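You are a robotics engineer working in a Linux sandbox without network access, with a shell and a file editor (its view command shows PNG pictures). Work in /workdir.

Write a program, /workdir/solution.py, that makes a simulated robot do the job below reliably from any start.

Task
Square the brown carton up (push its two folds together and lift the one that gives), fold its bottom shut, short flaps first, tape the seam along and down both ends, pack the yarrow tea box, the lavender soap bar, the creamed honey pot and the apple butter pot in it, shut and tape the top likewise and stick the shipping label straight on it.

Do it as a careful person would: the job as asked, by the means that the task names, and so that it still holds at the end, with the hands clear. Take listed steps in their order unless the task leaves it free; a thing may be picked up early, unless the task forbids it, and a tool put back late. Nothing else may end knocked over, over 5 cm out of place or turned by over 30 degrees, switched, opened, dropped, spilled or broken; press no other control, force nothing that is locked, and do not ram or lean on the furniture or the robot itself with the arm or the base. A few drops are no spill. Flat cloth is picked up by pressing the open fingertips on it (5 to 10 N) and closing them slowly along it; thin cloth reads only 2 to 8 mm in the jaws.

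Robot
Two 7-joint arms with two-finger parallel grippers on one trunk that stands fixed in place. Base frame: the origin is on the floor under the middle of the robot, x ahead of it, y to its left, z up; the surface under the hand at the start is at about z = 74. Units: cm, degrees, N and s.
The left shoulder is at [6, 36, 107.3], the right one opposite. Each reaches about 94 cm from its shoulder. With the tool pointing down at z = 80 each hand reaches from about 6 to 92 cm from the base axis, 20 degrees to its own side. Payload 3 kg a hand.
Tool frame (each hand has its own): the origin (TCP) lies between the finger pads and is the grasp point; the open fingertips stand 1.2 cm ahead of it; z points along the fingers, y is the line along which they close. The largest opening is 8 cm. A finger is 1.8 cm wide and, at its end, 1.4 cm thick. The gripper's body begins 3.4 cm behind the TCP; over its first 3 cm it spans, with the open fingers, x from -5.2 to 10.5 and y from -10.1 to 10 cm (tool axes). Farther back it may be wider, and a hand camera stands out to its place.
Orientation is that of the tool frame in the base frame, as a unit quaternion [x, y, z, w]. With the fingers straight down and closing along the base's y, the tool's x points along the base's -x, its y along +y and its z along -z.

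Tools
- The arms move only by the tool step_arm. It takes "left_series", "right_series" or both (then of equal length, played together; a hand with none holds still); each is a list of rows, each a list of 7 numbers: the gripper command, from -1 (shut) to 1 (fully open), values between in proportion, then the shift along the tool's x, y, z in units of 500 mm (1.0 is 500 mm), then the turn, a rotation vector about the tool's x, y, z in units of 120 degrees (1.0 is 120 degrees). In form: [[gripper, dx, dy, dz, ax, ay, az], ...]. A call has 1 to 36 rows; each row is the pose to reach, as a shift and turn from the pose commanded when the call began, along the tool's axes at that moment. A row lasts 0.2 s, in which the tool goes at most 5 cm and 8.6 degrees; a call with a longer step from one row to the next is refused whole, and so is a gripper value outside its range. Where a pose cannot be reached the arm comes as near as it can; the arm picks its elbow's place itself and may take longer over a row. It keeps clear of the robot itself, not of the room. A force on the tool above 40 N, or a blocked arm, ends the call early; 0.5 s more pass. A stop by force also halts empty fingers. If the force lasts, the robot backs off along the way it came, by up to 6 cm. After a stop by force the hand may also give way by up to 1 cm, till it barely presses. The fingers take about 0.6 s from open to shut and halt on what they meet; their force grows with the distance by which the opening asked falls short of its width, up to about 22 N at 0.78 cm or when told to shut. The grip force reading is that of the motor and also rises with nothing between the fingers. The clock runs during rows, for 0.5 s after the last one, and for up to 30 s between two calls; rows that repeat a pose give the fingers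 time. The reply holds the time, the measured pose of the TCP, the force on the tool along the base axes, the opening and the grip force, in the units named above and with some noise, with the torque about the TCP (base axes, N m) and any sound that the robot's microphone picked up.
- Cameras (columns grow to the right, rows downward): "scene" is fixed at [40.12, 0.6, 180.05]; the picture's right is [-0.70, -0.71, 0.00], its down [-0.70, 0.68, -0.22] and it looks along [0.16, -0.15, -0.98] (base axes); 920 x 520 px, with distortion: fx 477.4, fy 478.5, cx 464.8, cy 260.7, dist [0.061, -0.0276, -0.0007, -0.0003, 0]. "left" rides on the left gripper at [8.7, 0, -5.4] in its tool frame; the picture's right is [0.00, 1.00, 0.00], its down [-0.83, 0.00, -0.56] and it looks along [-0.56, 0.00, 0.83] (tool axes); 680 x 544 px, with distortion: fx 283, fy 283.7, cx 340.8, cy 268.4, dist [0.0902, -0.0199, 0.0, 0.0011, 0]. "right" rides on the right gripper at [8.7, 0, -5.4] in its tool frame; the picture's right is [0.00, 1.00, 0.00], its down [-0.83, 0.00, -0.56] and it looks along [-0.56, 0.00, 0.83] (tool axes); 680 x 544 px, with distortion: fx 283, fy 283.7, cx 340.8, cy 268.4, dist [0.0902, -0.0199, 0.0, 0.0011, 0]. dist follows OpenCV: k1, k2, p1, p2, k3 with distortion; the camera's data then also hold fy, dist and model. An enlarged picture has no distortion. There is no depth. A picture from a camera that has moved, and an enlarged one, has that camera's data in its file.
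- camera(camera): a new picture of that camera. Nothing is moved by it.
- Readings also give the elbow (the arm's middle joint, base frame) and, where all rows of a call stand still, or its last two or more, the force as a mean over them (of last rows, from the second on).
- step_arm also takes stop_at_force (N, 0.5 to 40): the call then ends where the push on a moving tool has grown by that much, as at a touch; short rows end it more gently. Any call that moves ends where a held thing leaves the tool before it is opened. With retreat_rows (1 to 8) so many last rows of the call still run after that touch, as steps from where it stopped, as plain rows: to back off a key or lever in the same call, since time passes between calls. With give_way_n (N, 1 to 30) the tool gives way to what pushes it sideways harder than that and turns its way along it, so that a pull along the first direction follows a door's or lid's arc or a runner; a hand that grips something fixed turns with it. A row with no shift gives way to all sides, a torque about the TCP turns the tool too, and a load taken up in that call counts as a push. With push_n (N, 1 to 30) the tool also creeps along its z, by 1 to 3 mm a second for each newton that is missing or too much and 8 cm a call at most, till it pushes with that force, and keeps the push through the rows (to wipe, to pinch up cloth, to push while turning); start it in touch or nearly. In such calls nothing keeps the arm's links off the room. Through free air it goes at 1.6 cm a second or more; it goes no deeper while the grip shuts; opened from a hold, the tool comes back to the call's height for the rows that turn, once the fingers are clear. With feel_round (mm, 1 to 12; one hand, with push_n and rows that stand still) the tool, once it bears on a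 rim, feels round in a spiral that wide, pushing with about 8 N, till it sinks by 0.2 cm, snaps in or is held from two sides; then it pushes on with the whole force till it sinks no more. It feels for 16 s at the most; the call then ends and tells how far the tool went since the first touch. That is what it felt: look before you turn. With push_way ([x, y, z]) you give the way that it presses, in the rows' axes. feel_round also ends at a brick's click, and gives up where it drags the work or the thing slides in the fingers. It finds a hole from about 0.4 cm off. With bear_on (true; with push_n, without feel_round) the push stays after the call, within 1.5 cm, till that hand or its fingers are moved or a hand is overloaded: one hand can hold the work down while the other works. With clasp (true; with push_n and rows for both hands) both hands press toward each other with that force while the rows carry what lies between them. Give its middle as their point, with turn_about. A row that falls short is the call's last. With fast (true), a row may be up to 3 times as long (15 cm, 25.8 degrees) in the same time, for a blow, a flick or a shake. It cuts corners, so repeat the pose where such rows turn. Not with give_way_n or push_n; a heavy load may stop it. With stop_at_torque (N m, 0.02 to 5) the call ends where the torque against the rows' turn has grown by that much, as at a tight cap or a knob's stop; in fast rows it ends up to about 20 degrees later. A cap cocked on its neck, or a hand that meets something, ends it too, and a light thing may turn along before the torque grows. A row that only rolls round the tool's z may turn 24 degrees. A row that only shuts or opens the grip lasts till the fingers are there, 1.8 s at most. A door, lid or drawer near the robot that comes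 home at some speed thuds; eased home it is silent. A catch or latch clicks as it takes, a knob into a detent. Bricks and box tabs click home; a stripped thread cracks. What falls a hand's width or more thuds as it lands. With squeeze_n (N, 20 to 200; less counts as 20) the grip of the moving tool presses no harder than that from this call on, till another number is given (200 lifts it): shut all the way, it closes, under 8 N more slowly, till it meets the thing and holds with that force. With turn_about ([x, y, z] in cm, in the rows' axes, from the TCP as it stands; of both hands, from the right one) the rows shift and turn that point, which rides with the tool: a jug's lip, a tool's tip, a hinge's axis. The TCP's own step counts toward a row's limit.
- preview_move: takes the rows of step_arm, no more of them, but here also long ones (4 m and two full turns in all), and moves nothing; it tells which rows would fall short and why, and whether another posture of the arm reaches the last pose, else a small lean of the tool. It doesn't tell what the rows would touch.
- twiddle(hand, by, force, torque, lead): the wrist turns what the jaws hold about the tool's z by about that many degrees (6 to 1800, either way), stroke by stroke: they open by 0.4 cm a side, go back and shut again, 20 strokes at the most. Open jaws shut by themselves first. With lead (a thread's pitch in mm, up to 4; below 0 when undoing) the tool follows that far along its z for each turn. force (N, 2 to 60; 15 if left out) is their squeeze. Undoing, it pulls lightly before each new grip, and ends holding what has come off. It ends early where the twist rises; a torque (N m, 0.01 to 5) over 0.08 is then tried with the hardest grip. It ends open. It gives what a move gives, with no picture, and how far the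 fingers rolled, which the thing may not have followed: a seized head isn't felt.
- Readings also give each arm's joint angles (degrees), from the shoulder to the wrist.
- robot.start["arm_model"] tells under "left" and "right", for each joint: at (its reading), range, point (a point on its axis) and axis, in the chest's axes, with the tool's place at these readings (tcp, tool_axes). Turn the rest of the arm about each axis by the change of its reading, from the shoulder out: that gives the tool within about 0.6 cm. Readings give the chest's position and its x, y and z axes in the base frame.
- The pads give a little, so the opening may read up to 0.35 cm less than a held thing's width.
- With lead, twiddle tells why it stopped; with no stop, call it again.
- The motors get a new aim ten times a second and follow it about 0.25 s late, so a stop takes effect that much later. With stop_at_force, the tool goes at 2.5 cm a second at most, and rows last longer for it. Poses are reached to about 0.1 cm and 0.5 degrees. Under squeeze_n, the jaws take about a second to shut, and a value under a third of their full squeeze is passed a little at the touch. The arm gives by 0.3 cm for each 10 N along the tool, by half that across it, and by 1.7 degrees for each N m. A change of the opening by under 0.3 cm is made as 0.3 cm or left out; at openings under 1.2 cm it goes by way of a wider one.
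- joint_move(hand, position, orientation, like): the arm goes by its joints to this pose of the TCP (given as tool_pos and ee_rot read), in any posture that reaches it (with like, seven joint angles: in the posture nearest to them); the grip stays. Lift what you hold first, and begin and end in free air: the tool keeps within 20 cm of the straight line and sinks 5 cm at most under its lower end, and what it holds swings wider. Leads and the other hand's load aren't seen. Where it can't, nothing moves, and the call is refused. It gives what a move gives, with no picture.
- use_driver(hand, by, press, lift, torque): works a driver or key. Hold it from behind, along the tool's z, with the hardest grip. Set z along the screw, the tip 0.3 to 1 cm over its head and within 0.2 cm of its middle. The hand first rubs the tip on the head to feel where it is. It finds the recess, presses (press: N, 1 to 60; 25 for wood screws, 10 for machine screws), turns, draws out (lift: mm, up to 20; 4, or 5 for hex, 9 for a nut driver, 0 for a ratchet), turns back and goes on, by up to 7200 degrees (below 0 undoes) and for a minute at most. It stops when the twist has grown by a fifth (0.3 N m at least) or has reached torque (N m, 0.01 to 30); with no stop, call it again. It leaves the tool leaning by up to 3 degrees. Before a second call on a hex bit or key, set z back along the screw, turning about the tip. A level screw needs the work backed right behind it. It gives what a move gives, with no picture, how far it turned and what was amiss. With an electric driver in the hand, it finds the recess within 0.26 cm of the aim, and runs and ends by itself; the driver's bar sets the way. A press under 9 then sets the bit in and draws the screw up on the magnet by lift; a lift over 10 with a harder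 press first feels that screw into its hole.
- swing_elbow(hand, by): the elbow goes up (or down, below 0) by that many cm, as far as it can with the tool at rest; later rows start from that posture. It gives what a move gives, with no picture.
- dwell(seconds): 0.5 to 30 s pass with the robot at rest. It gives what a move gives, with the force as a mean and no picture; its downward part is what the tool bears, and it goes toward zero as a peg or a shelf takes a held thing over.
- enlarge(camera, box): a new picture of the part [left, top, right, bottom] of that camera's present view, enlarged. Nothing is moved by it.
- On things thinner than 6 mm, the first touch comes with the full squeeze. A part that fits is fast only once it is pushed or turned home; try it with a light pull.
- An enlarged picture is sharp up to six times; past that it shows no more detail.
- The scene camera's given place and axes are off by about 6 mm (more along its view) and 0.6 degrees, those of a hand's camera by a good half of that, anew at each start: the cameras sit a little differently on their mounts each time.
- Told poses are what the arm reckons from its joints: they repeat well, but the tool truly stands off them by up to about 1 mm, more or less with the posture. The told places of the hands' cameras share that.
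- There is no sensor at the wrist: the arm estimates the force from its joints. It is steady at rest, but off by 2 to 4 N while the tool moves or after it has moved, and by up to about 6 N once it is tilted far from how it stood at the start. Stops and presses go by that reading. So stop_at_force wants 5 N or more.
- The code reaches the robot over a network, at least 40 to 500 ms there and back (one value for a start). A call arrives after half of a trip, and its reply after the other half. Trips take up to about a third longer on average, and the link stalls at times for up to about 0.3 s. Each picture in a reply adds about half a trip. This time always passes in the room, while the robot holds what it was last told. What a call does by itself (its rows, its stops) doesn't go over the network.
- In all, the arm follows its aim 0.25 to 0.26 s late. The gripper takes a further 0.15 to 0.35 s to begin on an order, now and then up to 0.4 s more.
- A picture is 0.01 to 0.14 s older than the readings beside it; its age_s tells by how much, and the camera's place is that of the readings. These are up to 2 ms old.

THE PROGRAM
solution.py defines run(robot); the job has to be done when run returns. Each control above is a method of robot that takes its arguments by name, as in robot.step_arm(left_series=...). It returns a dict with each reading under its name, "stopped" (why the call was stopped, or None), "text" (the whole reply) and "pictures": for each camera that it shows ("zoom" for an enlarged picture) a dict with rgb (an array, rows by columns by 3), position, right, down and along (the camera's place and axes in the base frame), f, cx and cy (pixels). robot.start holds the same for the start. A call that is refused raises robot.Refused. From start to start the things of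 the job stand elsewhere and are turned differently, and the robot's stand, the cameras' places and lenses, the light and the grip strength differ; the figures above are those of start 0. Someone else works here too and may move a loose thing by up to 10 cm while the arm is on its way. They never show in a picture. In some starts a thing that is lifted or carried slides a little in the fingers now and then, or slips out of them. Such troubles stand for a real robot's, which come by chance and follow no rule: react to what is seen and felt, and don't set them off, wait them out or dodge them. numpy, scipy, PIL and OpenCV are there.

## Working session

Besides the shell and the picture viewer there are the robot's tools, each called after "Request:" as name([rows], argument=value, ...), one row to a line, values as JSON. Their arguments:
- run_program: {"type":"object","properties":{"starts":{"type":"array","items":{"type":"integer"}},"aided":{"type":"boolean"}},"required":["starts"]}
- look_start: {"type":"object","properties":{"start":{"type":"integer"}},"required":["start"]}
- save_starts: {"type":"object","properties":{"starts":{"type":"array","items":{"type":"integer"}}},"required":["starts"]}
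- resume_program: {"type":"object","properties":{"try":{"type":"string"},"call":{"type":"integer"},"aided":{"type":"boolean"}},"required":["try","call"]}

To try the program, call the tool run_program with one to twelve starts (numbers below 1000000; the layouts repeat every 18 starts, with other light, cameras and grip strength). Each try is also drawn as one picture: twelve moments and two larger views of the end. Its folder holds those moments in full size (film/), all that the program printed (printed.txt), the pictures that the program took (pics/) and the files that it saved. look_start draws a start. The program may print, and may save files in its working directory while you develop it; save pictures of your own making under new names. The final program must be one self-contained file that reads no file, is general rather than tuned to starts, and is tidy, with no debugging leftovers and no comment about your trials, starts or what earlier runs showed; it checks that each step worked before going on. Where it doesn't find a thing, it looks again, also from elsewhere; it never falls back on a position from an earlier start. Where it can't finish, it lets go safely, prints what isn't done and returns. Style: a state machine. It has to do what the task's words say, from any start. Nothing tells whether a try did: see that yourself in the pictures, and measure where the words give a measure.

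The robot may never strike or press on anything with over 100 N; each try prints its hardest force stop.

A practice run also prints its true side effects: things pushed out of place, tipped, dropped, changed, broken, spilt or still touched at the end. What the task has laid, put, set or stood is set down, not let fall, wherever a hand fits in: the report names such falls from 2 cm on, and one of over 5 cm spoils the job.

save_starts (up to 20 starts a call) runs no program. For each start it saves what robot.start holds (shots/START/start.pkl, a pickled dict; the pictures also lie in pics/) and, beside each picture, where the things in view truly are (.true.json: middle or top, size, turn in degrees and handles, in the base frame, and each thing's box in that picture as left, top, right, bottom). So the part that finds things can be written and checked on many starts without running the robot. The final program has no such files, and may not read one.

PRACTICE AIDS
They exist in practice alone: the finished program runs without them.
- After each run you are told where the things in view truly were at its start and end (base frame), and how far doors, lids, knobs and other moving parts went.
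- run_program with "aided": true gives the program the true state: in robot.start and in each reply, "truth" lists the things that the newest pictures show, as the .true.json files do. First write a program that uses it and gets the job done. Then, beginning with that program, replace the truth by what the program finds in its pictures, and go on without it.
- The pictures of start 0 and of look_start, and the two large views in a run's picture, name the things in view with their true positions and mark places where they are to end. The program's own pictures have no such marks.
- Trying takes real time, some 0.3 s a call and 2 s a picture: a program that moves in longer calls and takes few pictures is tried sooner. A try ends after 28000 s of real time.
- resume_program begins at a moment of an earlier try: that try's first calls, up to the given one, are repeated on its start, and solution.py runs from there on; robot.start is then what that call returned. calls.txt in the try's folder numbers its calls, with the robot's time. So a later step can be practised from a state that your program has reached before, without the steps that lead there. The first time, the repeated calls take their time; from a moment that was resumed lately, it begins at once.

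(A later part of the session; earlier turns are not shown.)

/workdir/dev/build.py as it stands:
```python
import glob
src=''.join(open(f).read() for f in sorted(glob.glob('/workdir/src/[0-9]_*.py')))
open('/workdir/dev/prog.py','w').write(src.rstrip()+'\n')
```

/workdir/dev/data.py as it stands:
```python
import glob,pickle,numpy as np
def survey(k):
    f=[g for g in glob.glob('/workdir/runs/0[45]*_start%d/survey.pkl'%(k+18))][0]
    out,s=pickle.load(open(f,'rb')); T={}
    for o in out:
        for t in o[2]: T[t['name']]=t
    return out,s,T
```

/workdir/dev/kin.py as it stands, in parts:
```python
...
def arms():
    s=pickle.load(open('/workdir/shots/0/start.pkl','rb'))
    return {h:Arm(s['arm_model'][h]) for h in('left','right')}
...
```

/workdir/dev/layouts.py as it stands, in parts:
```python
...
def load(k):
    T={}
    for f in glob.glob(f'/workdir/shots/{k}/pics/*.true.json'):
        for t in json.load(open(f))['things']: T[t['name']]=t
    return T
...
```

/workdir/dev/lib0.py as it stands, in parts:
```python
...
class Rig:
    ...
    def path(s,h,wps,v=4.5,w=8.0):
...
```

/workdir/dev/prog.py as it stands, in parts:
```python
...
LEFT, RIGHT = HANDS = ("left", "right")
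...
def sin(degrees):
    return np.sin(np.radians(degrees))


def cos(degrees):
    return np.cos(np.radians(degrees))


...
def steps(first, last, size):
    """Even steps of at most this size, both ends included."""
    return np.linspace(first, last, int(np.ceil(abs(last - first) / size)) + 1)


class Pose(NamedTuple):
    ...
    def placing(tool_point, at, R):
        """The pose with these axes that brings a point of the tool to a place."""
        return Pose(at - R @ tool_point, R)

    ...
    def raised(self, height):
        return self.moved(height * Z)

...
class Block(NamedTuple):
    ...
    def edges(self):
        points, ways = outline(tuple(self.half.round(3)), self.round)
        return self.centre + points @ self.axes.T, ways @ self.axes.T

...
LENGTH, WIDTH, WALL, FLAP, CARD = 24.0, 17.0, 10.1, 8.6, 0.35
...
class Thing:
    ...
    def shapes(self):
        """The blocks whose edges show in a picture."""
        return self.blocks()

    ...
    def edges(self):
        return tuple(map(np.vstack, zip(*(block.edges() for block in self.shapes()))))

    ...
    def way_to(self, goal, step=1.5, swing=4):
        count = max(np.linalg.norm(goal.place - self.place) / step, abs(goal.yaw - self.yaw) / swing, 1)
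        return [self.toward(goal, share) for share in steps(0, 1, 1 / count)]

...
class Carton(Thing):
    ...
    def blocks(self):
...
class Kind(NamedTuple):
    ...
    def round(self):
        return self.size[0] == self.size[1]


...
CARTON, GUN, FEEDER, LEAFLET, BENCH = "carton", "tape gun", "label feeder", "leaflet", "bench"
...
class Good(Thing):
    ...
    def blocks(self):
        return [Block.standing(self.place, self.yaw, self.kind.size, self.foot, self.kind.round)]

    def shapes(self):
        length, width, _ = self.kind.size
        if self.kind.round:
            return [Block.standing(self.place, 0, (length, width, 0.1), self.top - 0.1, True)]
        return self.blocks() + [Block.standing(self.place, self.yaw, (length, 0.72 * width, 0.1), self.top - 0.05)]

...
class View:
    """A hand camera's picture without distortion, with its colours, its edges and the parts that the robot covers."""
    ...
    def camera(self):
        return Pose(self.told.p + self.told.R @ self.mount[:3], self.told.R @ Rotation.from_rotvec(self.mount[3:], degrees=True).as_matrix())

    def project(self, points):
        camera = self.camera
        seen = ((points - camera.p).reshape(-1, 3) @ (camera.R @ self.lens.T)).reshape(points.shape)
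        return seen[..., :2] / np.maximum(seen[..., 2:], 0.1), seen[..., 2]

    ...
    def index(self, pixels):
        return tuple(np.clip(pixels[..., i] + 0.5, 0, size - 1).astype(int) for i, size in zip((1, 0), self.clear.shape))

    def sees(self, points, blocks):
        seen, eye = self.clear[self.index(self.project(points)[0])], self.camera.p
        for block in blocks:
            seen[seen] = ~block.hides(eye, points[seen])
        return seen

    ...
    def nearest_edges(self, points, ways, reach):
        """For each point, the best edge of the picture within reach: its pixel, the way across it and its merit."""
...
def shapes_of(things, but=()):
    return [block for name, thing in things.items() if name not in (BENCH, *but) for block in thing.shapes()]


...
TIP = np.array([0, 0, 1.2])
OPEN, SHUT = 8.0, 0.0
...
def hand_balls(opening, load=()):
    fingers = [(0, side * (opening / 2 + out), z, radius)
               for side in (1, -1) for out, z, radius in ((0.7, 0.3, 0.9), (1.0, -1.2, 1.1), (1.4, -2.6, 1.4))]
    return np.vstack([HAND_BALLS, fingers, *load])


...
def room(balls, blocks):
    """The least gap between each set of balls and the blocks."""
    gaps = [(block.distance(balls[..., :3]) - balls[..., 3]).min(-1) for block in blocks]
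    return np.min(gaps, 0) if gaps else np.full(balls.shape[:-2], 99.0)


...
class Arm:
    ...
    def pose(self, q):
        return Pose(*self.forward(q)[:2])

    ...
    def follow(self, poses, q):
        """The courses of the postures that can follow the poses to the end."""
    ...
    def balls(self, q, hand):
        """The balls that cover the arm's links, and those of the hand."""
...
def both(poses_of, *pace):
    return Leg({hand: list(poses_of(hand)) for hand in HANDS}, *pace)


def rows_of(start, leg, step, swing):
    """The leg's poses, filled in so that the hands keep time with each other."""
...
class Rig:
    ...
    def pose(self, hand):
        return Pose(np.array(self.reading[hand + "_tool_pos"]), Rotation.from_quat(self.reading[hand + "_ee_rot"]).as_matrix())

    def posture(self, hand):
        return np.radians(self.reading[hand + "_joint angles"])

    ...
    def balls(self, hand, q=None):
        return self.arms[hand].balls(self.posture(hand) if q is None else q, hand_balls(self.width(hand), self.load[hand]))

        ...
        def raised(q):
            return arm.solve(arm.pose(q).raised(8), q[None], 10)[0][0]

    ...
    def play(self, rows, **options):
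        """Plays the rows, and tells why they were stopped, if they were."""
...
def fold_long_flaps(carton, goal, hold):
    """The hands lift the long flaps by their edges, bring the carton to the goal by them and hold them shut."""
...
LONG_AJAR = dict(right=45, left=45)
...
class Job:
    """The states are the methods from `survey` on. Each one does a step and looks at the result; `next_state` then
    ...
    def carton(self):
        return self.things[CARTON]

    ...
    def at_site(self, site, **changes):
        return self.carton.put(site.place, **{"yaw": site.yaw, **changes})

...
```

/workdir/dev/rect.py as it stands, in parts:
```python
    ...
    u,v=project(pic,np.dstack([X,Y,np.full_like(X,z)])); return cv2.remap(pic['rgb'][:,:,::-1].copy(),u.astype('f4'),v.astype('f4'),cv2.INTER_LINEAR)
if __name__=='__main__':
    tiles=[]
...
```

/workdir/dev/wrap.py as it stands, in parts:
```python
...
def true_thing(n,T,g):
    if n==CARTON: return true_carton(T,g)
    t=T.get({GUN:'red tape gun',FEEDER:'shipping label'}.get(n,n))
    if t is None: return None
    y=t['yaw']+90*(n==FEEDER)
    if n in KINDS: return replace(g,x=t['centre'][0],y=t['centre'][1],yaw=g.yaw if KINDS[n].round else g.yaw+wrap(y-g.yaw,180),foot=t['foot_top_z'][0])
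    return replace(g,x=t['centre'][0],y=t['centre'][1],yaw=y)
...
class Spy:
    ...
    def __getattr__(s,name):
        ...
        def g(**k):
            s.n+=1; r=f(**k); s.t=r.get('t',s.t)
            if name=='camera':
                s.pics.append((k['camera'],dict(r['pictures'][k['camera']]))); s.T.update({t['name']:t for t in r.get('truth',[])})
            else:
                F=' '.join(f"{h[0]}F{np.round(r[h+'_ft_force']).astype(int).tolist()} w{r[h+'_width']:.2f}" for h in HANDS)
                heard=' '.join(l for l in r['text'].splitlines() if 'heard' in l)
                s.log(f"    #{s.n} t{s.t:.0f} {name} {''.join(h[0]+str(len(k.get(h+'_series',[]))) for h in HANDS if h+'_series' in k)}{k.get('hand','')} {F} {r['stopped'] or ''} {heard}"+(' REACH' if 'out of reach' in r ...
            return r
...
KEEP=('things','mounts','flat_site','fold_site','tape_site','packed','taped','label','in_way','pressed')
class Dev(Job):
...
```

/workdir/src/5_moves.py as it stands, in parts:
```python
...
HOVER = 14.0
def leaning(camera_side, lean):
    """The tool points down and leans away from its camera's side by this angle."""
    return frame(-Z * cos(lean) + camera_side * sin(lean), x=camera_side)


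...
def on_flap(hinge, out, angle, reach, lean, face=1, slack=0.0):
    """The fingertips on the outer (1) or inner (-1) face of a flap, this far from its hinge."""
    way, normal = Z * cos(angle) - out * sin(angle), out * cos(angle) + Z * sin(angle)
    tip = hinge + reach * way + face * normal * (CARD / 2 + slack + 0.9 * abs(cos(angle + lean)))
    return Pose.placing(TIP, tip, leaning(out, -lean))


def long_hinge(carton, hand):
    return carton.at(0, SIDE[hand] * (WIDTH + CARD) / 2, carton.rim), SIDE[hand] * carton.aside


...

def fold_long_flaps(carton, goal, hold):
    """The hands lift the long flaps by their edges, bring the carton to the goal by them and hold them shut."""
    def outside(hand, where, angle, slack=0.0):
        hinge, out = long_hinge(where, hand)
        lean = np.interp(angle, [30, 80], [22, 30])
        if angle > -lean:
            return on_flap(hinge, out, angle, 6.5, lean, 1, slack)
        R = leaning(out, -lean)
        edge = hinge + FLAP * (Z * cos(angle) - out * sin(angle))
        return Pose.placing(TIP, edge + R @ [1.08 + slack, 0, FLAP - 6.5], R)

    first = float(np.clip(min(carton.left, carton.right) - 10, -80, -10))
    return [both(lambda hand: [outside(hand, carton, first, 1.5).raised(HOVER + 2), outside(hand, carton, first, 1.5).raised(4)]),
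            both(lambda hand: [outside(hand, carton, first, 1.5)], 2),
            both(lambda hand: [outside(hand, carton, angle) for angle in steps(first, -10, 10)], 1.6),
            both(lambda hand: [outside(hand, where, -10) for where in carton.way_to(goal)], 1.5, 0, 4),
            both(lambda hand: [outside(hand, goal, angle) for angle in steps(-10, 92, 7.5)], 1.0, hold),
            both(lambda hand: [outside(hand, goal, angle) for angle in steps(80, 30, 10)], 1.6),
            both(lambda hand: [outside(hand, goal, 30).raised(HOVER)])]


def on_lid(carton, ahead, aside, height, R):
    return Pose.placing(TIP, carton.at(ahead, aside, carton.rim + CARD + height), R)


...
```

```bash
cd /workdir; cat dev/off.py dev/dry.py dev/vis.py dev/par.sh; cat > dev/t5.py <<'E'
import sys,pickle; sys.path.insert(0,'/workdir/dev')
from prog import *
st=pickle.load(open('/workdir/runs/052_start0/state_68.pkl','rb'))
class R: pass
r=R(); r.start={**st['start'],**st['reading']}
j=Job(r); j.things.update(st['things']); j.tape_site=st['tape_site']
print(st['things'],st['tape_site'],st['fold_site'])
goal=j.at_site(j.tape_site,**LONG_AJAR)
legs=fold_long_flaps(j.carton,goal,18)
plan=j.rig.plan(legs,OPEN,[CARTON]); print(plan.clearance)
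start={h:legs[0].poses[h][0] for h in HANDS}; rows={h:[] for h in HANDS}
for leg in legs:
    rr=rows_of(start,leg,leg.step,leg.swing)
    for h in HANDS: rows[h]+=rr[h]; start[h]=rr[h][-1]
    print(len(rows[LEFT]),end=' ')
print()
Q={h:j.rig.arms[h].follow(rows[h],plan.courses[h][:1])[0] for h in HANDS}
for i in range(20,45):
    B={h:j.rig.arms[h].balls(Q[h][i],hand_balls(8)) for h in HANDS}
    a,b=np.vstack(B[LEFT]),np.vstack(B[RIGHT])
    d=np.linalg.norm(a[:,None,:3]-b[None,:,:3],axis=2)-a[:,None,3]-b[None,:,3]
    k=np.unravel_index(d.argmin(),d.shape)
    print(i+1,d.min().round(1),k,np.degrees(Q[LEFT][i]).round(),np.degrees(Q[RIGHT][i]).round(),{n:round(float(min(room(a[2:],t.blocks()),room(b[2:],t.blocks()))),1) for n,t in j.things.items() if n in(LEAFLET,GUN)})
E
python3 dev/t5.py
```

```text
import sys,time; sys.path.insert(0,'/workdir/dev')
import build
from prog import *
from data import survey as load_survey
class Fake:
    Refused=RuntimeError
    def __init__(s,start): s.start=start
def world(k):
    import pickle
    out,s,T=load_survey(k); th=pickle.load(open(f'/workdir/dev/worlds/world{k}.pkl','rb'))[0]; g=T['red tape gun']
    th[BENCH]=Bench(g['centre'][0]-23.6,g['centre'][1]+99,0)
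    return Rig(Fake(s),th),th
def tryplan(rig,legs,**kw):
    try: p=rig.plan(legs,**kw)
    except Trouble as e: return None,str(e).replace('the ','')
    m=min(rig.arms[h].margin(c).min() for h,c in p.courses.items())
    return p,f'c{p.clearance:.0f} m{m:.0f}'
def deg(q): return np.degrees(q).round().astype(int).tolist()
# kinematic dry run of the whole job on the fitted worlds
import sys,time,pickle; sys.path.insert(0,'/workdir/dev')
from off import *
import prog
class Sim:
    Refused=RuntimeError
    def __init__(s,start):
        s.start=start; s.r=dict(start); s.n=0; s.t=0; s.notes=[]
        rig=Rig(s,{}); s.arms=rig.arms; s.q={h:rig.posture(h) for h in HANDS}; s.aim={h:rig.pose(h) for h in HANDS}; s.w={h:8. for h in HANDS}
    def reply(s,stopped=None):
        r={'stopped':stopped,'text':''}; s.n+=1; s.t+=.7
        for h in HANDS:
            r[h+'_tool_pos']=s.aim[h].p; r[h+'_ee_rot']=Rotation.from_matrix(s.aim[h].R).as_quat(); r[h+'_joint angles']=np.degrees(s.q[h]); r[h+'_width']=s.w[h]; r[h+'_ft_force']=[0,0,0]
        return r
    def step_arm(s,**k):
        for h in HANDS:
            a=s.aim[h]; rows=k.get(h+'_series',[]); assert len(rows)<=36; last=a
            for r in rows:
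                p=Pose(a.p+a.R@np.array(r[1:4])*50,a.R@Rotation.from_rotvec(np.array(r[4:])*120,degrees=True).as_matrix())
                assert np.linalg.norm(p.p-last.p)<5 and np.linalg.norm(last.turn_to(p))<8.6; last=p
                q,ok=s.arms[h].solve(p,s.q[h][None],8)
                if not ok[0]: return s.reply('out of reach '+h)
                s.q[h]=q[0]; s.aim[h]=p; w=(r[0]+1)*4; s.w[h]=w if w>0 else s.held
        s.t+=.2*max(len(k.get(h+'_series',[])) for h in HANDS)
        return s.reply()
    def dwell(s,seconds): s.t+=seconds; return s.reply()
    def joint_move(s,hand,position,orientation,like):
        s.q[hand]=np.radians(like); s.aim[hand]=s.arms[hand].pose(s.q[hand]); s.t+=2; return s.reply()
class Dry(Job):
    def views(s): return []
    def look(s,*n): s.looks+=1; return []
    def take(s,hand,reach,width,**o): s.robot.held=width; return Job.take(s,hand,reach,width,**o)
    def approach(s,plan,*a): s.log[-1]+=f' c{plan.clearance:.0f}m{plan.margin:.0f}'; return Job.approach(s,plan,*a)
    def slide_free(s,n): s.log[-1]+=' SLIDE '+n[:4]; return Job.slide_free(s,n)
    def carry_good(s,n,*a): s.log[-1]+=' '+n[:4]; return Job.carry_good(s,n,*a)
    def next_state(s):
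        st=Job.next_state(s); s.log.append(st.__name__[:9].replace('fold_','')); return st
prog.locate=lambda *a,**k:None
for k in map(int,sys.argv[1:]):
    rig,th=world(k); sim=Sim(rig.robot.start); sim.held=0; prog.survey=lambda v,m:dict(th); j=Dry(sim); j.log=['']; j.looks=0; t0=time.time()
    j.run(); print(k,f'{time.time()-t0:.0f}s calls {sim.n} looks {j.looks} T{sim.t:.0f}',[(round(c.x),c.y,c.yaw) for c in (j.flat_site,j.fold_site,j.tape_site) if c],','.join(j.log),flush=True)
import sys,time; sys.path.insert(0,'/workdir/dev')
import build
from prog import *
from data import survey as load_survey
def views_of(k):
    out,s,T=load_survey(k); mounts={h:np.zeros(6) for h in HANDS}; V=[]
    for i,(h,pic,tr,pose) in enumerate(out):
        balls=np.vstack([carried(hand_balls(8),np.array(o[3][0]),np.array(o[3][1])) for o in out[i//2*2:i//2*2+2]])
        V.append(View(pic,h,mounts[h],balls))
    return V,mounts,T,s
def draw(view,things,crop=None,scale=1):
    im=(cv2.cvtColor(view.lab,cv2.COLOR_Lab2BGR)*255).clip(0,255).astype(np.uint8); im[~view.clear]//=2
    im=cv2.resize(im,None,fx=scale,fy=scale,interpolation=cv2.INTER_CUBIC)
    bl=[b for t in things for b in t.shapes()]
    for t in things:
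        p,w=t.edges(); s=view.sees(p,bl)
        if not s.any(): continue
        m=view.nearest_edges(p[s],w[s],0.15)[2]
        for q,mm in zip(view.project(p[s])[0],m): cv2.circle(im,tuple(((q+.5)*scale-.5).round().astype(int).tolist()),1,(0,255,0) if mm>.3 else (255,0,255),-1)
    return im
#!/bin/bash
# usage: par.sh script "args1" "args2"
export OMP_NUM_THREADS=1 OPENBLAS_NUM_THREADS=1; cd /workdir; python3 dev/build.py
python3 $1 $2 > /tmp/a.txt 2>&1 & sleep 2; python3 $1 $3 > /tmp/b.txt 2>&1; wait; cat /tmp/a.txt /tmp/b.txt
{'leaflet': Leaflet(x=np.float64(81.89078539088244), y=np.float64(-28.718694377585386), yaw=np.float64(-7.66858991433404)), 'tape gun': Gun(x=np.float64(60.64679598812804), y=np.float64(-69.51296527942323), yaw=np.float64(10.64811517597621)), 'label feeder': Feeder(x=np.float64(76.9115395160384), y=np.float64(5.024688465081097), yaw=np.float64(33.19322668638368), z=81.5), 'yarrow tea box': Good(x=np.float64(64.11245463872282), y=np.float64(-0.9884872749481219), yaw=np.float64(56.139326751081256), name='yarrow tea box', foot=74.0), 'lavender soap bar': Good(x=np.float64(62.04413308923773), y=np.float64(12.097234676780396), yaw=np.float64(-71.56110714018929), name='lavender soap bar', foot=74.0), 'apple butter pot': Good(x=np.float64(44.87383481814937), y=np.float64(-3.555770048891067), yaw=np.float64(-18.0), name='apple butter pot', foot=74.0), 'creamed honey pot': Good(x=np.float64(52.670876150095154), y=np.float64(21.277488522027628), yaw=np.float64(3.3122142407854062e-16), name='creamed honey pot', foot=74.0), 'carton': Carton(x=np.float64(52.994019211932425), y=np.float64(-28.971712576371665), yaw=np.float64(69.57883750014187), stance='bottom up', corner=np.float64(89.83708278565634), right=np.float64(-69.31497961929524), far=np.float64(94.17029301896953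), left=np.float64(-71.0088586597655), near=np.float64(89.54895956394775)), 'bench': Bench(x=np.float64(36.894308686749056), y=np.float64(29.405496650317744), yaw=0)} Carton(x=np.float64(52.894308686749056), y=-29, yaw=20, stance='bottom up', corner=90, right=0.0, far=0.0, left=0.0, near=0.0) Carton(x=np.float64(52.894308686749056), y=-29, yaw=60, stance='bottom up', corner=90, right=0.0, far=0.0, left=0.0, near=0.0)
1.5729353635896555
4 6 14 28 43 49 53 
21 16.4 (np.int64(28), np.int64(28)) [121.  59. -81. 104.  71.  55. -25.] [ -72.   57.   86.  106.  -38.   85. -110.] {'leaflet': 20.9, 'tape gun': 28.0}
22 16.4 (np.int64(28), np.int64(28)) [120.  58. -80. 105.  71.  54. -30.] [ -74.   57.   87.  108.  -37.   84. -107.] {'leaflet': 21.7, 'tape gun': 27.3}
23 16.4 (np.int64(28), np.int64(28)) [119.  56. -80. 105.  72.  54. -35.] [ -77.   56.   87.  110.  -37.   82. -104.] {'leaflet': 22.6, 'tape gun': 26.6}
24 16.4 (np.int64(28), np.int64(28)) [118.  55. -79. 105.  72.  55. -40.] [ -79.   56.   88.  113.  -36.   80. -101.] {'leaflet': 23.5, 'tape gun': 26.0}
25 16.4 (np.int64(28), np.int64(28)) [116.  54. -78. 105.  73.  55. -45.] [-82.  55.  89. 115. -36.  78. -99.] {'leaflet': 24.5, 'tape gun': 25.5}
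26 16.4 (np.int64(28), np.int64(28)) [115.  53. -77. 105.  73.  56. -50.] [-85.  55.  90. 117. -35.  76. -96.] {'leaflet': 25.5, 'tape gun': 25.1}
27 16.4 (np.int64(28), np.int64(28)) [113.  52. -77. 104.  73.  57. -55.] [-87.  54.  91. 120. -35.  74. -93.] {'leaflet': 25.9, 'tape gun': 24.9}
28 16.4 (np.int64(28), np.int64(28)) [111.  51. -76. 103.  73.  58. -59.] [-90.  54.  92. 122. -34.  71. -90.] {'leaflet': 26.4, 'tape gun': 24.7}
29 16.4 (np.int64(28), np.int64(28)) [111.  51. -76. 103.  73.  58. -59.] [-90.  54.  92. 122. -34.  71. -90.] {'leaflet': 26.4, 'tape gun': 24.7}
30 14.7 (np.int64(28), np.int64(28)) [110.  52. -75. 101.  73.  58. -58.] [-90.  54.  93. 123. -34.  71. -89.] {'leaflet': 26.8, 'tape gun': 25.3}
31 13.0 (np.int64(28), np.int64(28)) [109.  52. -75.  99.  73.  59. -58.] [-90.  53.  93. 124. -34.  71. -88.] {'leaflet': 27.2, 'tape gun': 25.8}
32 11.2 (np.int64(28), np.int64(28)) [107.  53. -74.  97.  73.  59. -57.] [-90.  53.  94. 125. -34.  70. -87.] {'leaflet': 27.6, 'tape gun': 26.3}
33 9.4 (np.int64(28), np.int64(28)) [106.  54. -73.  95.  73.  60. -56.] [-90.  53.  94. 126. -34.  69. -86.] {'leaflet': 27.9, 'tape gun': 26.7}
34 7.6 (np.int64(28), np.int64(28)) [105.  55. -72.  93.  73.  60. -55.] [-90.  53.  94. 127. -34.  68. -85.] {'leaflet': 28.1, 'tape gun': 27.0}
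35 6.1 (np.int64(28), np.int64(28)) [103.  56. -71.  91.  74.  59. -55.] [-90.  53.  94. 128. -34.  67. -85.] {'leaflet': 28.2, 'tape gun': 27.0}
36 4.9 (np.int64(28), np.int64(28)) [103.  57. -70.  90.  75.  58. -55.] [-89.  54.  93. 128. -34.  67. -85.] {'leaflet': 28.2, 'tape gun': 26.9}
37 3.8 (np.int64(28), np.int64(28)) [102.  57. -69.  90.  77.  57. -55.] [-89.  55.  93. 129. -33.  66. -84.] {'leaflet': 28.1, 'tape gun': 26.7}
38 2.9 (np.int64(28), np.int64(28)) [101.  58. -68.  89.  78.  56. -56.] [-88.  55.  92. 130. -33.  65. -84.] {'leaflet': 28.0, 'tape gun': 26.4}
39 2.2 (np.int64(28), np.int64(28)) [100.  59. -67.  89.  80.  54. -57.] [-88.  56.  90. 130. -33.  64. -84.] {'leaflet': 27.7, 'tape gun': 26.0}
40 1.9 (np.int64(28), np.int64(28)) [100.  59. -66.  89.  82.  53. -58.] [-87.  57.  89. 130. -33.  63. -85.] {'leaflet': 27.4, 'tape gun': 25.5}
41 1.8 (np.int64(28), np.int64(28)) [100.  59. -65.  89.  83.  51. -59.] [-87.  58.  88. 131. -33.  62. -85.] {'leaflet': 27.1, 'tape gun': 25.1}
42 1.6 (np.int64(28), np.int64(28)) [100.  60. -65.  89.  84.  51. -60.] [-86.  58.  87. 131. -34.  62. -85.] {'leaflet': 26.8, 'tape gun': 24.7}
43 1.4 (np.int64(28), np.int64(28)) [ 99.  60. -64.  88.  85.  50. -60.] [-86.  58.  86. 131. -34.  61. -85.] {'leaflet': 26.5, 'tape gun': 24.3}
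44 1.8 (np.int64(28), np.int64(28)) [100.  59. -65.  89.  84.  51. -60.] [-87.  58.  88. 131. -33.  62. -85.] {'leaflet': 27.0, 'tape gun': 24.9}
45 1.9 (np.int64(28), np.int64(28)) [100.  59. -66.  89.  82.  53. -58.] [-87.  57.  89. 130. -33.  63. -85.] {'leaflet': 27.4, 'tape gun': 25.6}
```

```bash
cd /workdir; sed -n '68,76p' runs/052_start0/calls.txt; cat > dev/exp.py <<'E'
# experiments from a resumed moment
import sys,pickle; sys.path.insert(0,'/workdir/dev')
from wrap import *
def setup(robot,state,look=None):
    st=pickle.load(open(state,'rb')); f=open('log.txt','w')
    def log(*x): f.write(' '.join(map(str,x))+'\n'); f.flush()
    spy=Spy(robot,log); spy.start={**st['start'],**robot.start}; j=Dev(spy); j.things.update(st['things'])
    for k in KEEP[1:]: setattr(j,k,st[k])
    j.rig.opening=dict(st['opening']); j.log=log; j.nl=0; j.HELP=False; j.now=''
    return j,log
def angles(r): return ' '.join(f"{t['name'][13:].replace(' flap','').replace('bottom','b').replace('top','t')}:{t['now']:.0f}" for t in r.get('truth',[]) if 'now' in t and t['name'].startswith('brown'))
def snap(robot,name,cams=('scene',)):
    for c in cams: cv2.imwrite(f'{name}_{c}.png',robot.camera(camera=c)['pictures'][c]['rgb'][...,::-1])
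E
cat > solution.py <<'E'
import sys; sys.path.insert(0,'/workdir/dev')
from exp import *
def run(robot):
    j,log=setup(robot,'/workdir/runs/052_start0/state_68.pkl'); rig=j.rig
    j.things[CARTON]=replace(j.carton,x=53.0,y=-29.0,yaw=69.7,right=-73,left=-71)
    legs=fold_long_flaps(j.carton,j.at_site(j.tape_site,**LONG_AJAR),18)
    start=dict(rig.aim); rows={h:[] for h in HANDS}
    for leg in legs:
        rr=rows_of(start,leg,leg.step,leg.swing)
        for h in HANDS: rows[h]+=rr[h]; start[h]=rr[h][-1]
    for a,b in ((0,14),(14,21),(21,28),(28,30),(30,31),(31,32),(32,33),(33,34),(34,36)):
        s=rig.play({h:rows[h][a:b] for h in HANDS})
        log(b,angles(rig.reading),[np.degrees(rig.posture(h)).round().tolist() for h in HANDS],[(rig.pose(h).p-rig.aim[h].p).round(2).tolist() for h in HANDS])
        if b in(28,33) or s: snap(robot,f'r{b}',('scene','left'))
        if s: break
E
```

```text
68 283.0 s camera
69 295.0 s joint_move
70 297.6 s joint_move
71 301.4 s joint_move
72 301.9 s camera
73 302.7 s camera
74 319.8 s step_arm
75 327.0 s step_arm
76 330.1 s joint_move
```

Request:
resume_program(try="052_start0", call=73, aided=true)

```text
start 0: the program ran to its end; ended at 319 s after 10 calls; force stops 1, the hardest at 40 N; side effects: order carton is still touched; order carton back is still touched; order carton back bottom is still touched; order carton front bottom is still touched; picture: runs/053_start0/film.png
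truly, at the start (base frame, cm): brown carton middle [56.9, -22.1, 74.2], turned -96.0 degrees; yarrow tea box middle [64.2, -1.1, 75.8], turned -124.0 degrees; brown carton inside top [52.4, -21.6, 82.8], turned -96.0 degrees; lavender soap bar middle [62.2, 12.0, 75.3], turned -72.0 degrees; creamed honey pot middle [52.8, 21.2, 76.0], turned 30.0 degrees; apple butter pot middle [45.0, -3.5, 76.0], turned 113.0 degrees; shipping label middle [77.0, 5.0, 81.5], turned -57.0 degrees; brown carton front bottom flap middle [47.5, -21.1, 74.2], turned to 0.0 degrees (shut 90.0, open 0.0); brown carton left bottom flap middle [48.3, -17.6, 74.9], turned to 0.0 degrees (shut 90.0, open 0.0); brown carton back bottom flap middle [45.7, -38.0, 75.2], turned to 0.0 degrees (shut 90.0, open 0.0); brown carton left wall middle [57.3, -18.6, 74.9], turned to 2.0 degrees (shut 90.0, open 0.0); brown carton back wall middle [55.0, -39.0, 75.2], turned to 178.0 degrees (shut 90.0, open 0.0); label feeder middle [79.2, 6.4, 77.7], turned -57.0 degrees; brown carton left top flap middle [66.2, -19.6, 74.9], turned to 0.0 degrees (shut 90.0, open 0.0); brown carton front top flap middle [66.2, -23.2, 74.2], turned to 0.0 degrees (shut 90.0, open 0.0); brown carton back top flap middle [64.3, -40.0, 75.2], turned to 0.0 degrees (shut 90.0, open 0.0)
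truly, at the end (base frame, cm): brown carton middle [45.1, -23.1, 93.5], turned -160.0 degrees; yarrow tea box middle [64.2, -1.1, 75.8], turned -124.0 degrees; brown carton inside top [47.7, -31.3, 98.2], turned -160.0 degrees; lavender soap bar middle [62.2, 12.0, 75.3], turned -72.0 degrees; creamed honey pot middle [52.8, 21.2, 76.0], turned 30.0 degrees; apple butter pot middle [45.0, -3.5, 76.0], turned 113.0 degrees; shipping label middle [77.0, 5.0, 81.5], turned -57.0 degrees; brown carton front bottom flap middle [44.2, -22.4, 102.8], turned to -9.6 degrees (shut 90.0, open 0.0); brown carton back bottom flap middle [49.9, -40.5, 103.2], turned to -12.4 degrees (shut 90.0, open 0.0); brown carton back wall middle [50.3, -39.6, 93.9], turned to 92.3 degrees (shut 90.0, open 0.0); brown carton left bottom flap middle [54.7, -28.6, 98.7], turned to 92.8 degrees (shut 90.0, open 0.0); brown carton left wall middle [59.2, -27.3, 94.6], turned to 87.7 degrees (shut 90.0, open 0.0); brown carton front top flap middle [45.9, -23.1, 84.2], turned to 0.9 degrees (shut 90.0, open 0.0); brown carton back top flap middle [51.0, -39.6, 84.5], turned to 0.5 degrees (shut 90.0, open 0.0); brown carton right bottom flap middle [40.0, -34.1, 97.8], turned to 89.1 degrees (shut 90.0, open 0.0); brown carton left top flap middle [59.9, -27.3, 85.7], turned to -0.0 degrees (shut 90.0, open 0.0)
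truly, parts that move: brown carton front bottom flap turns from 90 (shut) to 0 (open) degrees: 0 at the start, -121.9 to 0.3 on the way, -9.6 at the end; brown carton left bottom flap turns from 90 (shut) to 0 (open) degrees: 0 at the start, 0 to 153.9 on the way, 92.8 at the end; brown carton back bottom flap turns from 90 (shut) to 0 (open) degrees: 0 at the start, -123.3 to 0 on the way, -12.4 at the end; brown carton left wall turns from 90 (shut) to 0 (open) degrees: 2 at the start, 2 to 135 on the way, 87.7 at the end; brown carton back wall turns from 90 (shut) to 0 (open) degrees: 178 at the start, 45 to 178 on the way, 92.3 at the end; brown carton left top flap turns from 90 (shut) to 0 (open) degrees: 0 at the start, 0 to 0 on the way, -0 at the end; brown carton front top flap turns from 90 (shut) to 0 (open) degrees: 0 at the start, -0.2 to 0.9 on the way, 0.9 at the end; brown carton back top flap turns from 90 (shut) to 0 (open) degrees: 0 at the start, 0 to 0.7 on the way, 0.5 at the end
```

```bash
cd /workdir; cut -c1-260 runs/053_start0/log.txt; ls runs/053_start0/*.png; cat dev/mont.py | head -20
```

```text
    #1 t307 step_arm l14r14 lF[-5, 0, -2] w8.01 rF[7, 0, -1] w8.01  
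14 front b:-18 back b:-18 back wall:91 left b:93 right b:89 back t:0 front t:1 left wall:89 right wall:89 [[113.0, 43.0, -62.0, 99.0, 33.0, 44.0, 23.0], [-58.0, 56.0, 81.0, 95.0, -39.0, 93.0, -130.0]] [[-0.09, -0.04, -0.02], [0.09, -0.08, -0.03]]
    #2 t310 step_arm l7r7 lF[-3, 0, -1] w8.01 rF[4, -1, 0] w8.01  
21 front b:-18 back b:-18 back wall:92 left b:93 right b:89 left wall:88 front t:1 back t:0 right wall:88 [[106.0, 32.0, -54.0, 108.0, 35.0, 35.0, -8.0], [-72.0, 53.0, 83.0, 106.0, -34.0, 83.0, -113.0]] [[0.02, -0.02, 0.03], [0.06, -0.05, -0.07]]
    #3 t312 step_arm l7r7 lF[-1, 1, -1] w8.01 rF[4, -2, 0] w8.01  
28 front b:-17 back b:-18 back wall:92 left b:93 right b:89 left wall:88 back t:0 front t:1 right wall:88 [[88.0, 27.0, -41.0, 106.0, 40.0, 38.0, -46.0], [-90.0, 49.0, 90.0, 123.0, -30.0, 69.0, -93.0]] [[-0.05, -0.04, 0.09], [0.03, -0.05, -0.08]]
    #4 t315 step_arm l2r2 lF[-1, 4, 0] w8.01 rF[2, -4, 0] w8.01  
30 front b:-12 back b:-11 back wall:92 left b:93 left wall:88 right b:89 front t:1 back t:0 left t:-0 [[88.0, 28.0, -41.0, 104.0, 40.0, 38.0, -46.0], [-90.0, 49.0, 91.0, 123.0, -30.0, 69.0, -93.0]] [[0.02, 0.05, 0.02], [0.1, -0.11, -0.07]]
    #5 t316 step_arm l1r1 lF[-6, 16, -1] w8.01 rF[6, -17, 0] w8.01  
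31 front b:-10 back b:-11 back wall:92 left b:93 left wall:88 front t:1 back t:0 right b:89 left t:-0 [[87.0, 29.0, -41.0, 103.0, 40.0, 39.0, -46.0], [-91.0, 48.0, 92.0, 124.0, -30.0, 68.0, -92.0]] [[0.0, 0.44, -0.06], [0.26, -0.62, 0.03]]
    #6 t317 step_arm l1r1 lF[-2, 4, 1] w8.01 rF[3, -3, 1] w8.01 stopped in row 1 (right hand): the force on the tool passed its limit at 40 N (the readings are from after the stop); the commanded pose is now the measured one 
32 front b:-10 back b:-12 back wall:92 left b:93 left wall:88 front t:1 back t:0 right b:89 left t:-0 [[88.0, 30.0, -42.0, 102.0, 41.0, 41.0, -46.0], [-91.0, 48.0, 92.0, 124.0, -30.0, 68.0, -92.0]] [[0.0, 0.0, 0.0], [0.0, 0.0, 0.0]]
runs/053_start0/film.png
runs/053_start0/r28_left.png
runs/053_start0/r28_scene.png
runs/053_start0/r32_left.png
runs/053_start0/r32_scene.png
import sys,cv2,numpy as np
# usage: mont.py out cols width files...
out,cols,w=sys.argv[1],int(sys.argv[2]),int(sys.argv[3]); ims=[]
for f in sys.argv[4:]:
    r=f.endswith('@'); f=f.rstrip('@')
    im=cv2.imread(f)
    if r: im=cv2.rotate(im,cv2.ROTATE_180)
    im=cv2.resize(im,(w,int(im.shape[0]*w/im.shape[1])),interpolation=cv2.INTER_AREA if im.shape[1]>w else cv2.INTER_CUBIC)
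    cv2.putText(im,f.split('/')[-1][:-4],(5,18),0,0.6,(0,255,0),2); ims.append(im)
H=max(i.shape[0] for i in ims)
ims=[np.pad(i,((0,H-i.shape[0]),(0,0),(0,0))) for i in ims]
while len(ims)%cols: ims.append(np.zeros_like(ims[0]))
cv2.imwrite(out,np.vstack([np.hstack(ims[i:i+cols]) for i in range(0,len(ims),cols)]))
```

```bash
cd /workdir; python3 dev/mont.py dev/m0.jpg 2 680 runs/053_start0/r28_scene.png runs/053_start0/r28_left.png runs/053_start0/r32_scene.png runs/053_start0/r32_left.png
```

```text
(no output)
```

View /workdir/dev/m0.jpg

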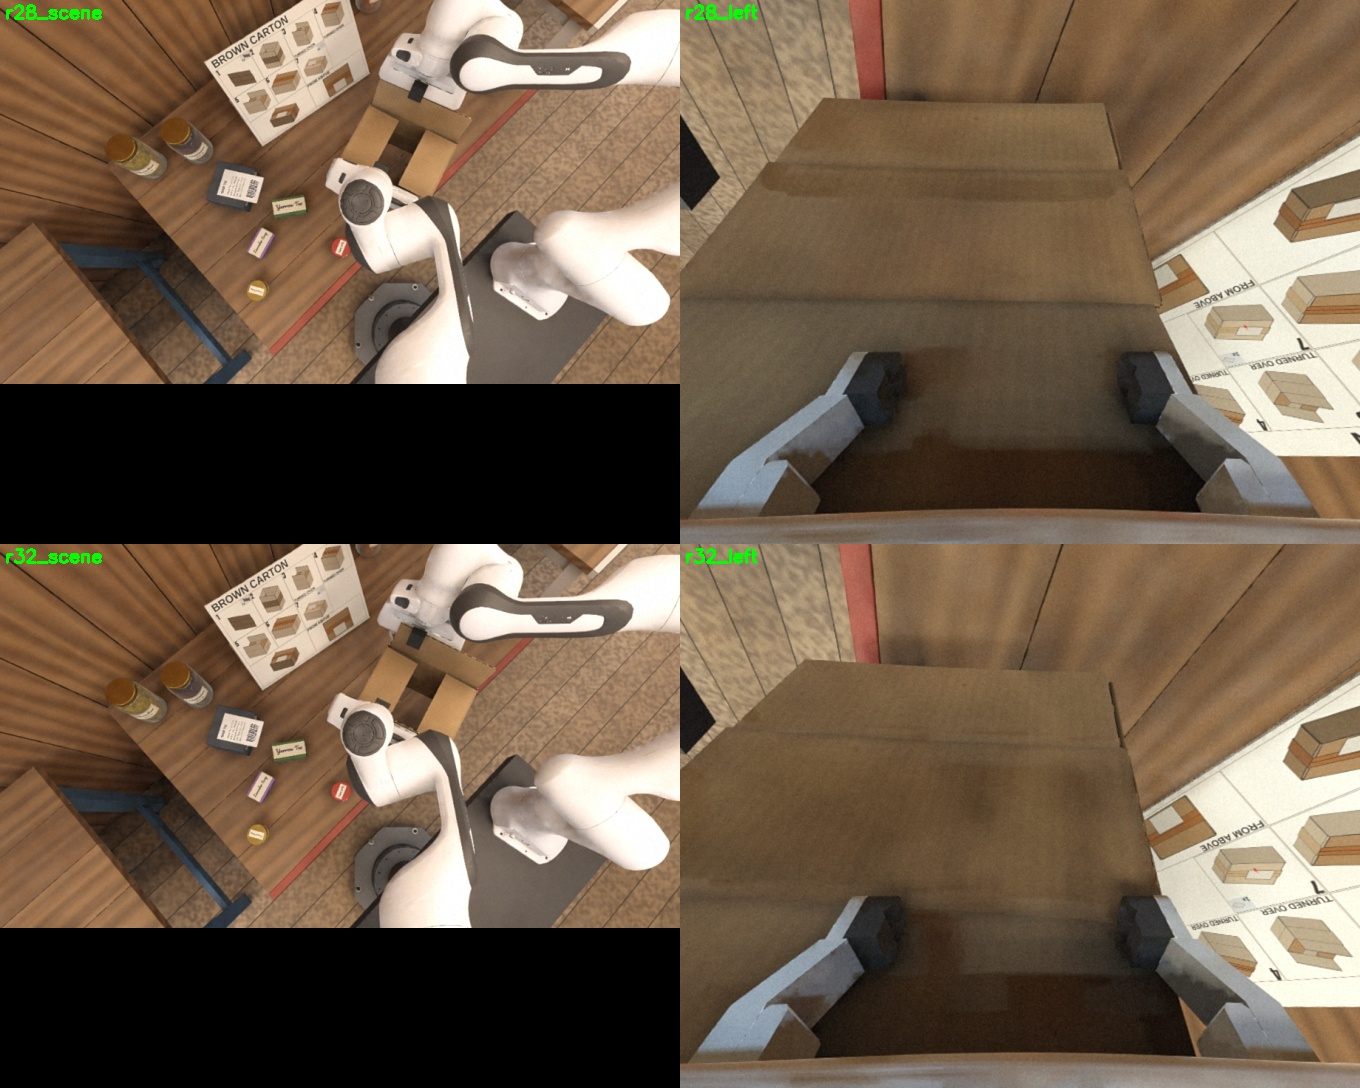

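```bash
cd /workdir
python3 - <<'E'
import re
s=open('/workdir/src/5_moves.py').read()
old=s[s.index('def fold_long_flaps'):s.index('def on_lid')]
new='''def fold_long_flaps(carton, goal, hold):
    """The hands raise the long flaps by their edges, bring the carton to the goal by them and hold them shut.
    While the flaps lean out the fingers stay upright, or they would wedge the light carton off the table."""
    def outside(hand, where, angle, slack=0.0):
        hinge, out = long_hinge(where, hand)
        lean, reach = np.interp(angle, [-15, 5, 30, 80], [0, 22, 22, 30]), np.interp(angle, [-30, 0], [7.0, 6.5])
        if angle > -lean:
            return on_flap(hinge, out, angle, reach, lean, 1, slack)
        R = leaning(out, -lean)
        edge = hinge + FLAP * (Z * cos(angle) - out * sin(angle))
        return Pose.placing(TIP, edge + R @ [1.08 + slack, 0, FLAP - reach], R)

    first = float(np.clip(min(carton.left, carton.right) - 5, -75, -10))
    return [both(lambda hand: [outside(hand, carton, first, 1.5).raised(height) for height in (HOVER + 2, 4)]),
            both(lambda hand: [outside(hand, carton, first, 1.5)], 2),
            both(lambda hand: [outside(hand, carton, angle) for angle in steps(first, 0, 7)], 1.2),
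            both(lambda hand: [outside(hand, where, 0) for where in carton.way_to(goal)], 1.5, 0, 4),
            both(lambda hand: [outside(hand, goal, angle) for angle in steps(0, 92, 7.5)], 1.0, hold),
            both(lambda hand: [outside(hand, goal, angle) for angle in steps(80, 30, 10)], 1.6),
            both(lambda hand: [outside(hand, goal, 30).raised(HOVER)])]


'''
open('/workdir/src/5_moves.py','w').write(s.replace(old,new))
E
cat > dev/looks.py <<'E'
import sys,pickle,time,glob; sys.path.insert(0,'/workdir/dev')
import build
from wrap import *
def load(run,n):
    d=glob.glob(f'/workdir/runs/{run}')[0]; r=pickle.load(open(f'{d}/look_{n:03d}.pkl','rb'))
    V=[View({**p,'rgb':cv2.imdecode(p['rgb'],1)},h,r['mounts'].get(h,np.zeros(6)),r['balls']) for h,p in r['pics']]
    return V,r
def draw(view,things,others=(),scale=1):
    im=(cv2.cvtColor(view.lab,cv2.COLOR_Lab2BGR)*255).clip(0,255).astype(np.uint8); im[~view.clear]//=2
    im=cv2.resize(im,None,fx=scale,fy=scale,interpolation=cv2.INTER_CUBIC)
    bl=[b for t in things for b in t.shapes()]+list(others)
    for t in things:
        p,w=t.edges(); s=view.sees(p,bl)
        if not s.any(): continue
        m=view.nearest_edges(p[s],w[s],0.15)[2]
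        for q,mm in zip(view.project(p[s])[0],m): cv2.circle(im,tuple(((q+.5)*scale-.5).round().astype(int).tolist()),1,(0,255,0) if mm>.3 else (255,0,255),-1)
    return im
def sheet(ims,cols,out='/workdir/dev/m0.jpg',w=None):
    if w: ims=[cv2.resize(i,(w,i.shape[0]*w//i.shape[1]),interpolation=cv2.INTER_AREA) for i in ims]
    while len(ims)%cols: ims.append(0*ims[0])
    cv2.imwrite(out,np.vstack([np.hstack(ims[i:i+cols]) for i in range(0,len(ims),cols)]),[1,88])
if __name__=='__main__':
    ims=[]
    for a in sys.argv[2:]:
        n,_,name=a.partition(':'); V,r=load(sys.argv[1],int(n)); name=[k for k in r['things'] if k.startswith(name or 'carton')][0]
        t=true_thing(name,r['T'],r['things'][name]) or r['things'][name]
        for v in V: im=draw(v,[t],shapes_of(r['things'],[name])); cv2.putText(im,f'{n} {v.hand}',(5,20),0,.7,(0,255,255),2); ims.append(im)
    sheet(ims,4 if len(ims)>4 else 2,w=500 if len(ims)>4 else None)
E
python3 dev/looks.py 052_start0 9 21 22 46 47 34:cream
```

```text
(no output)
```

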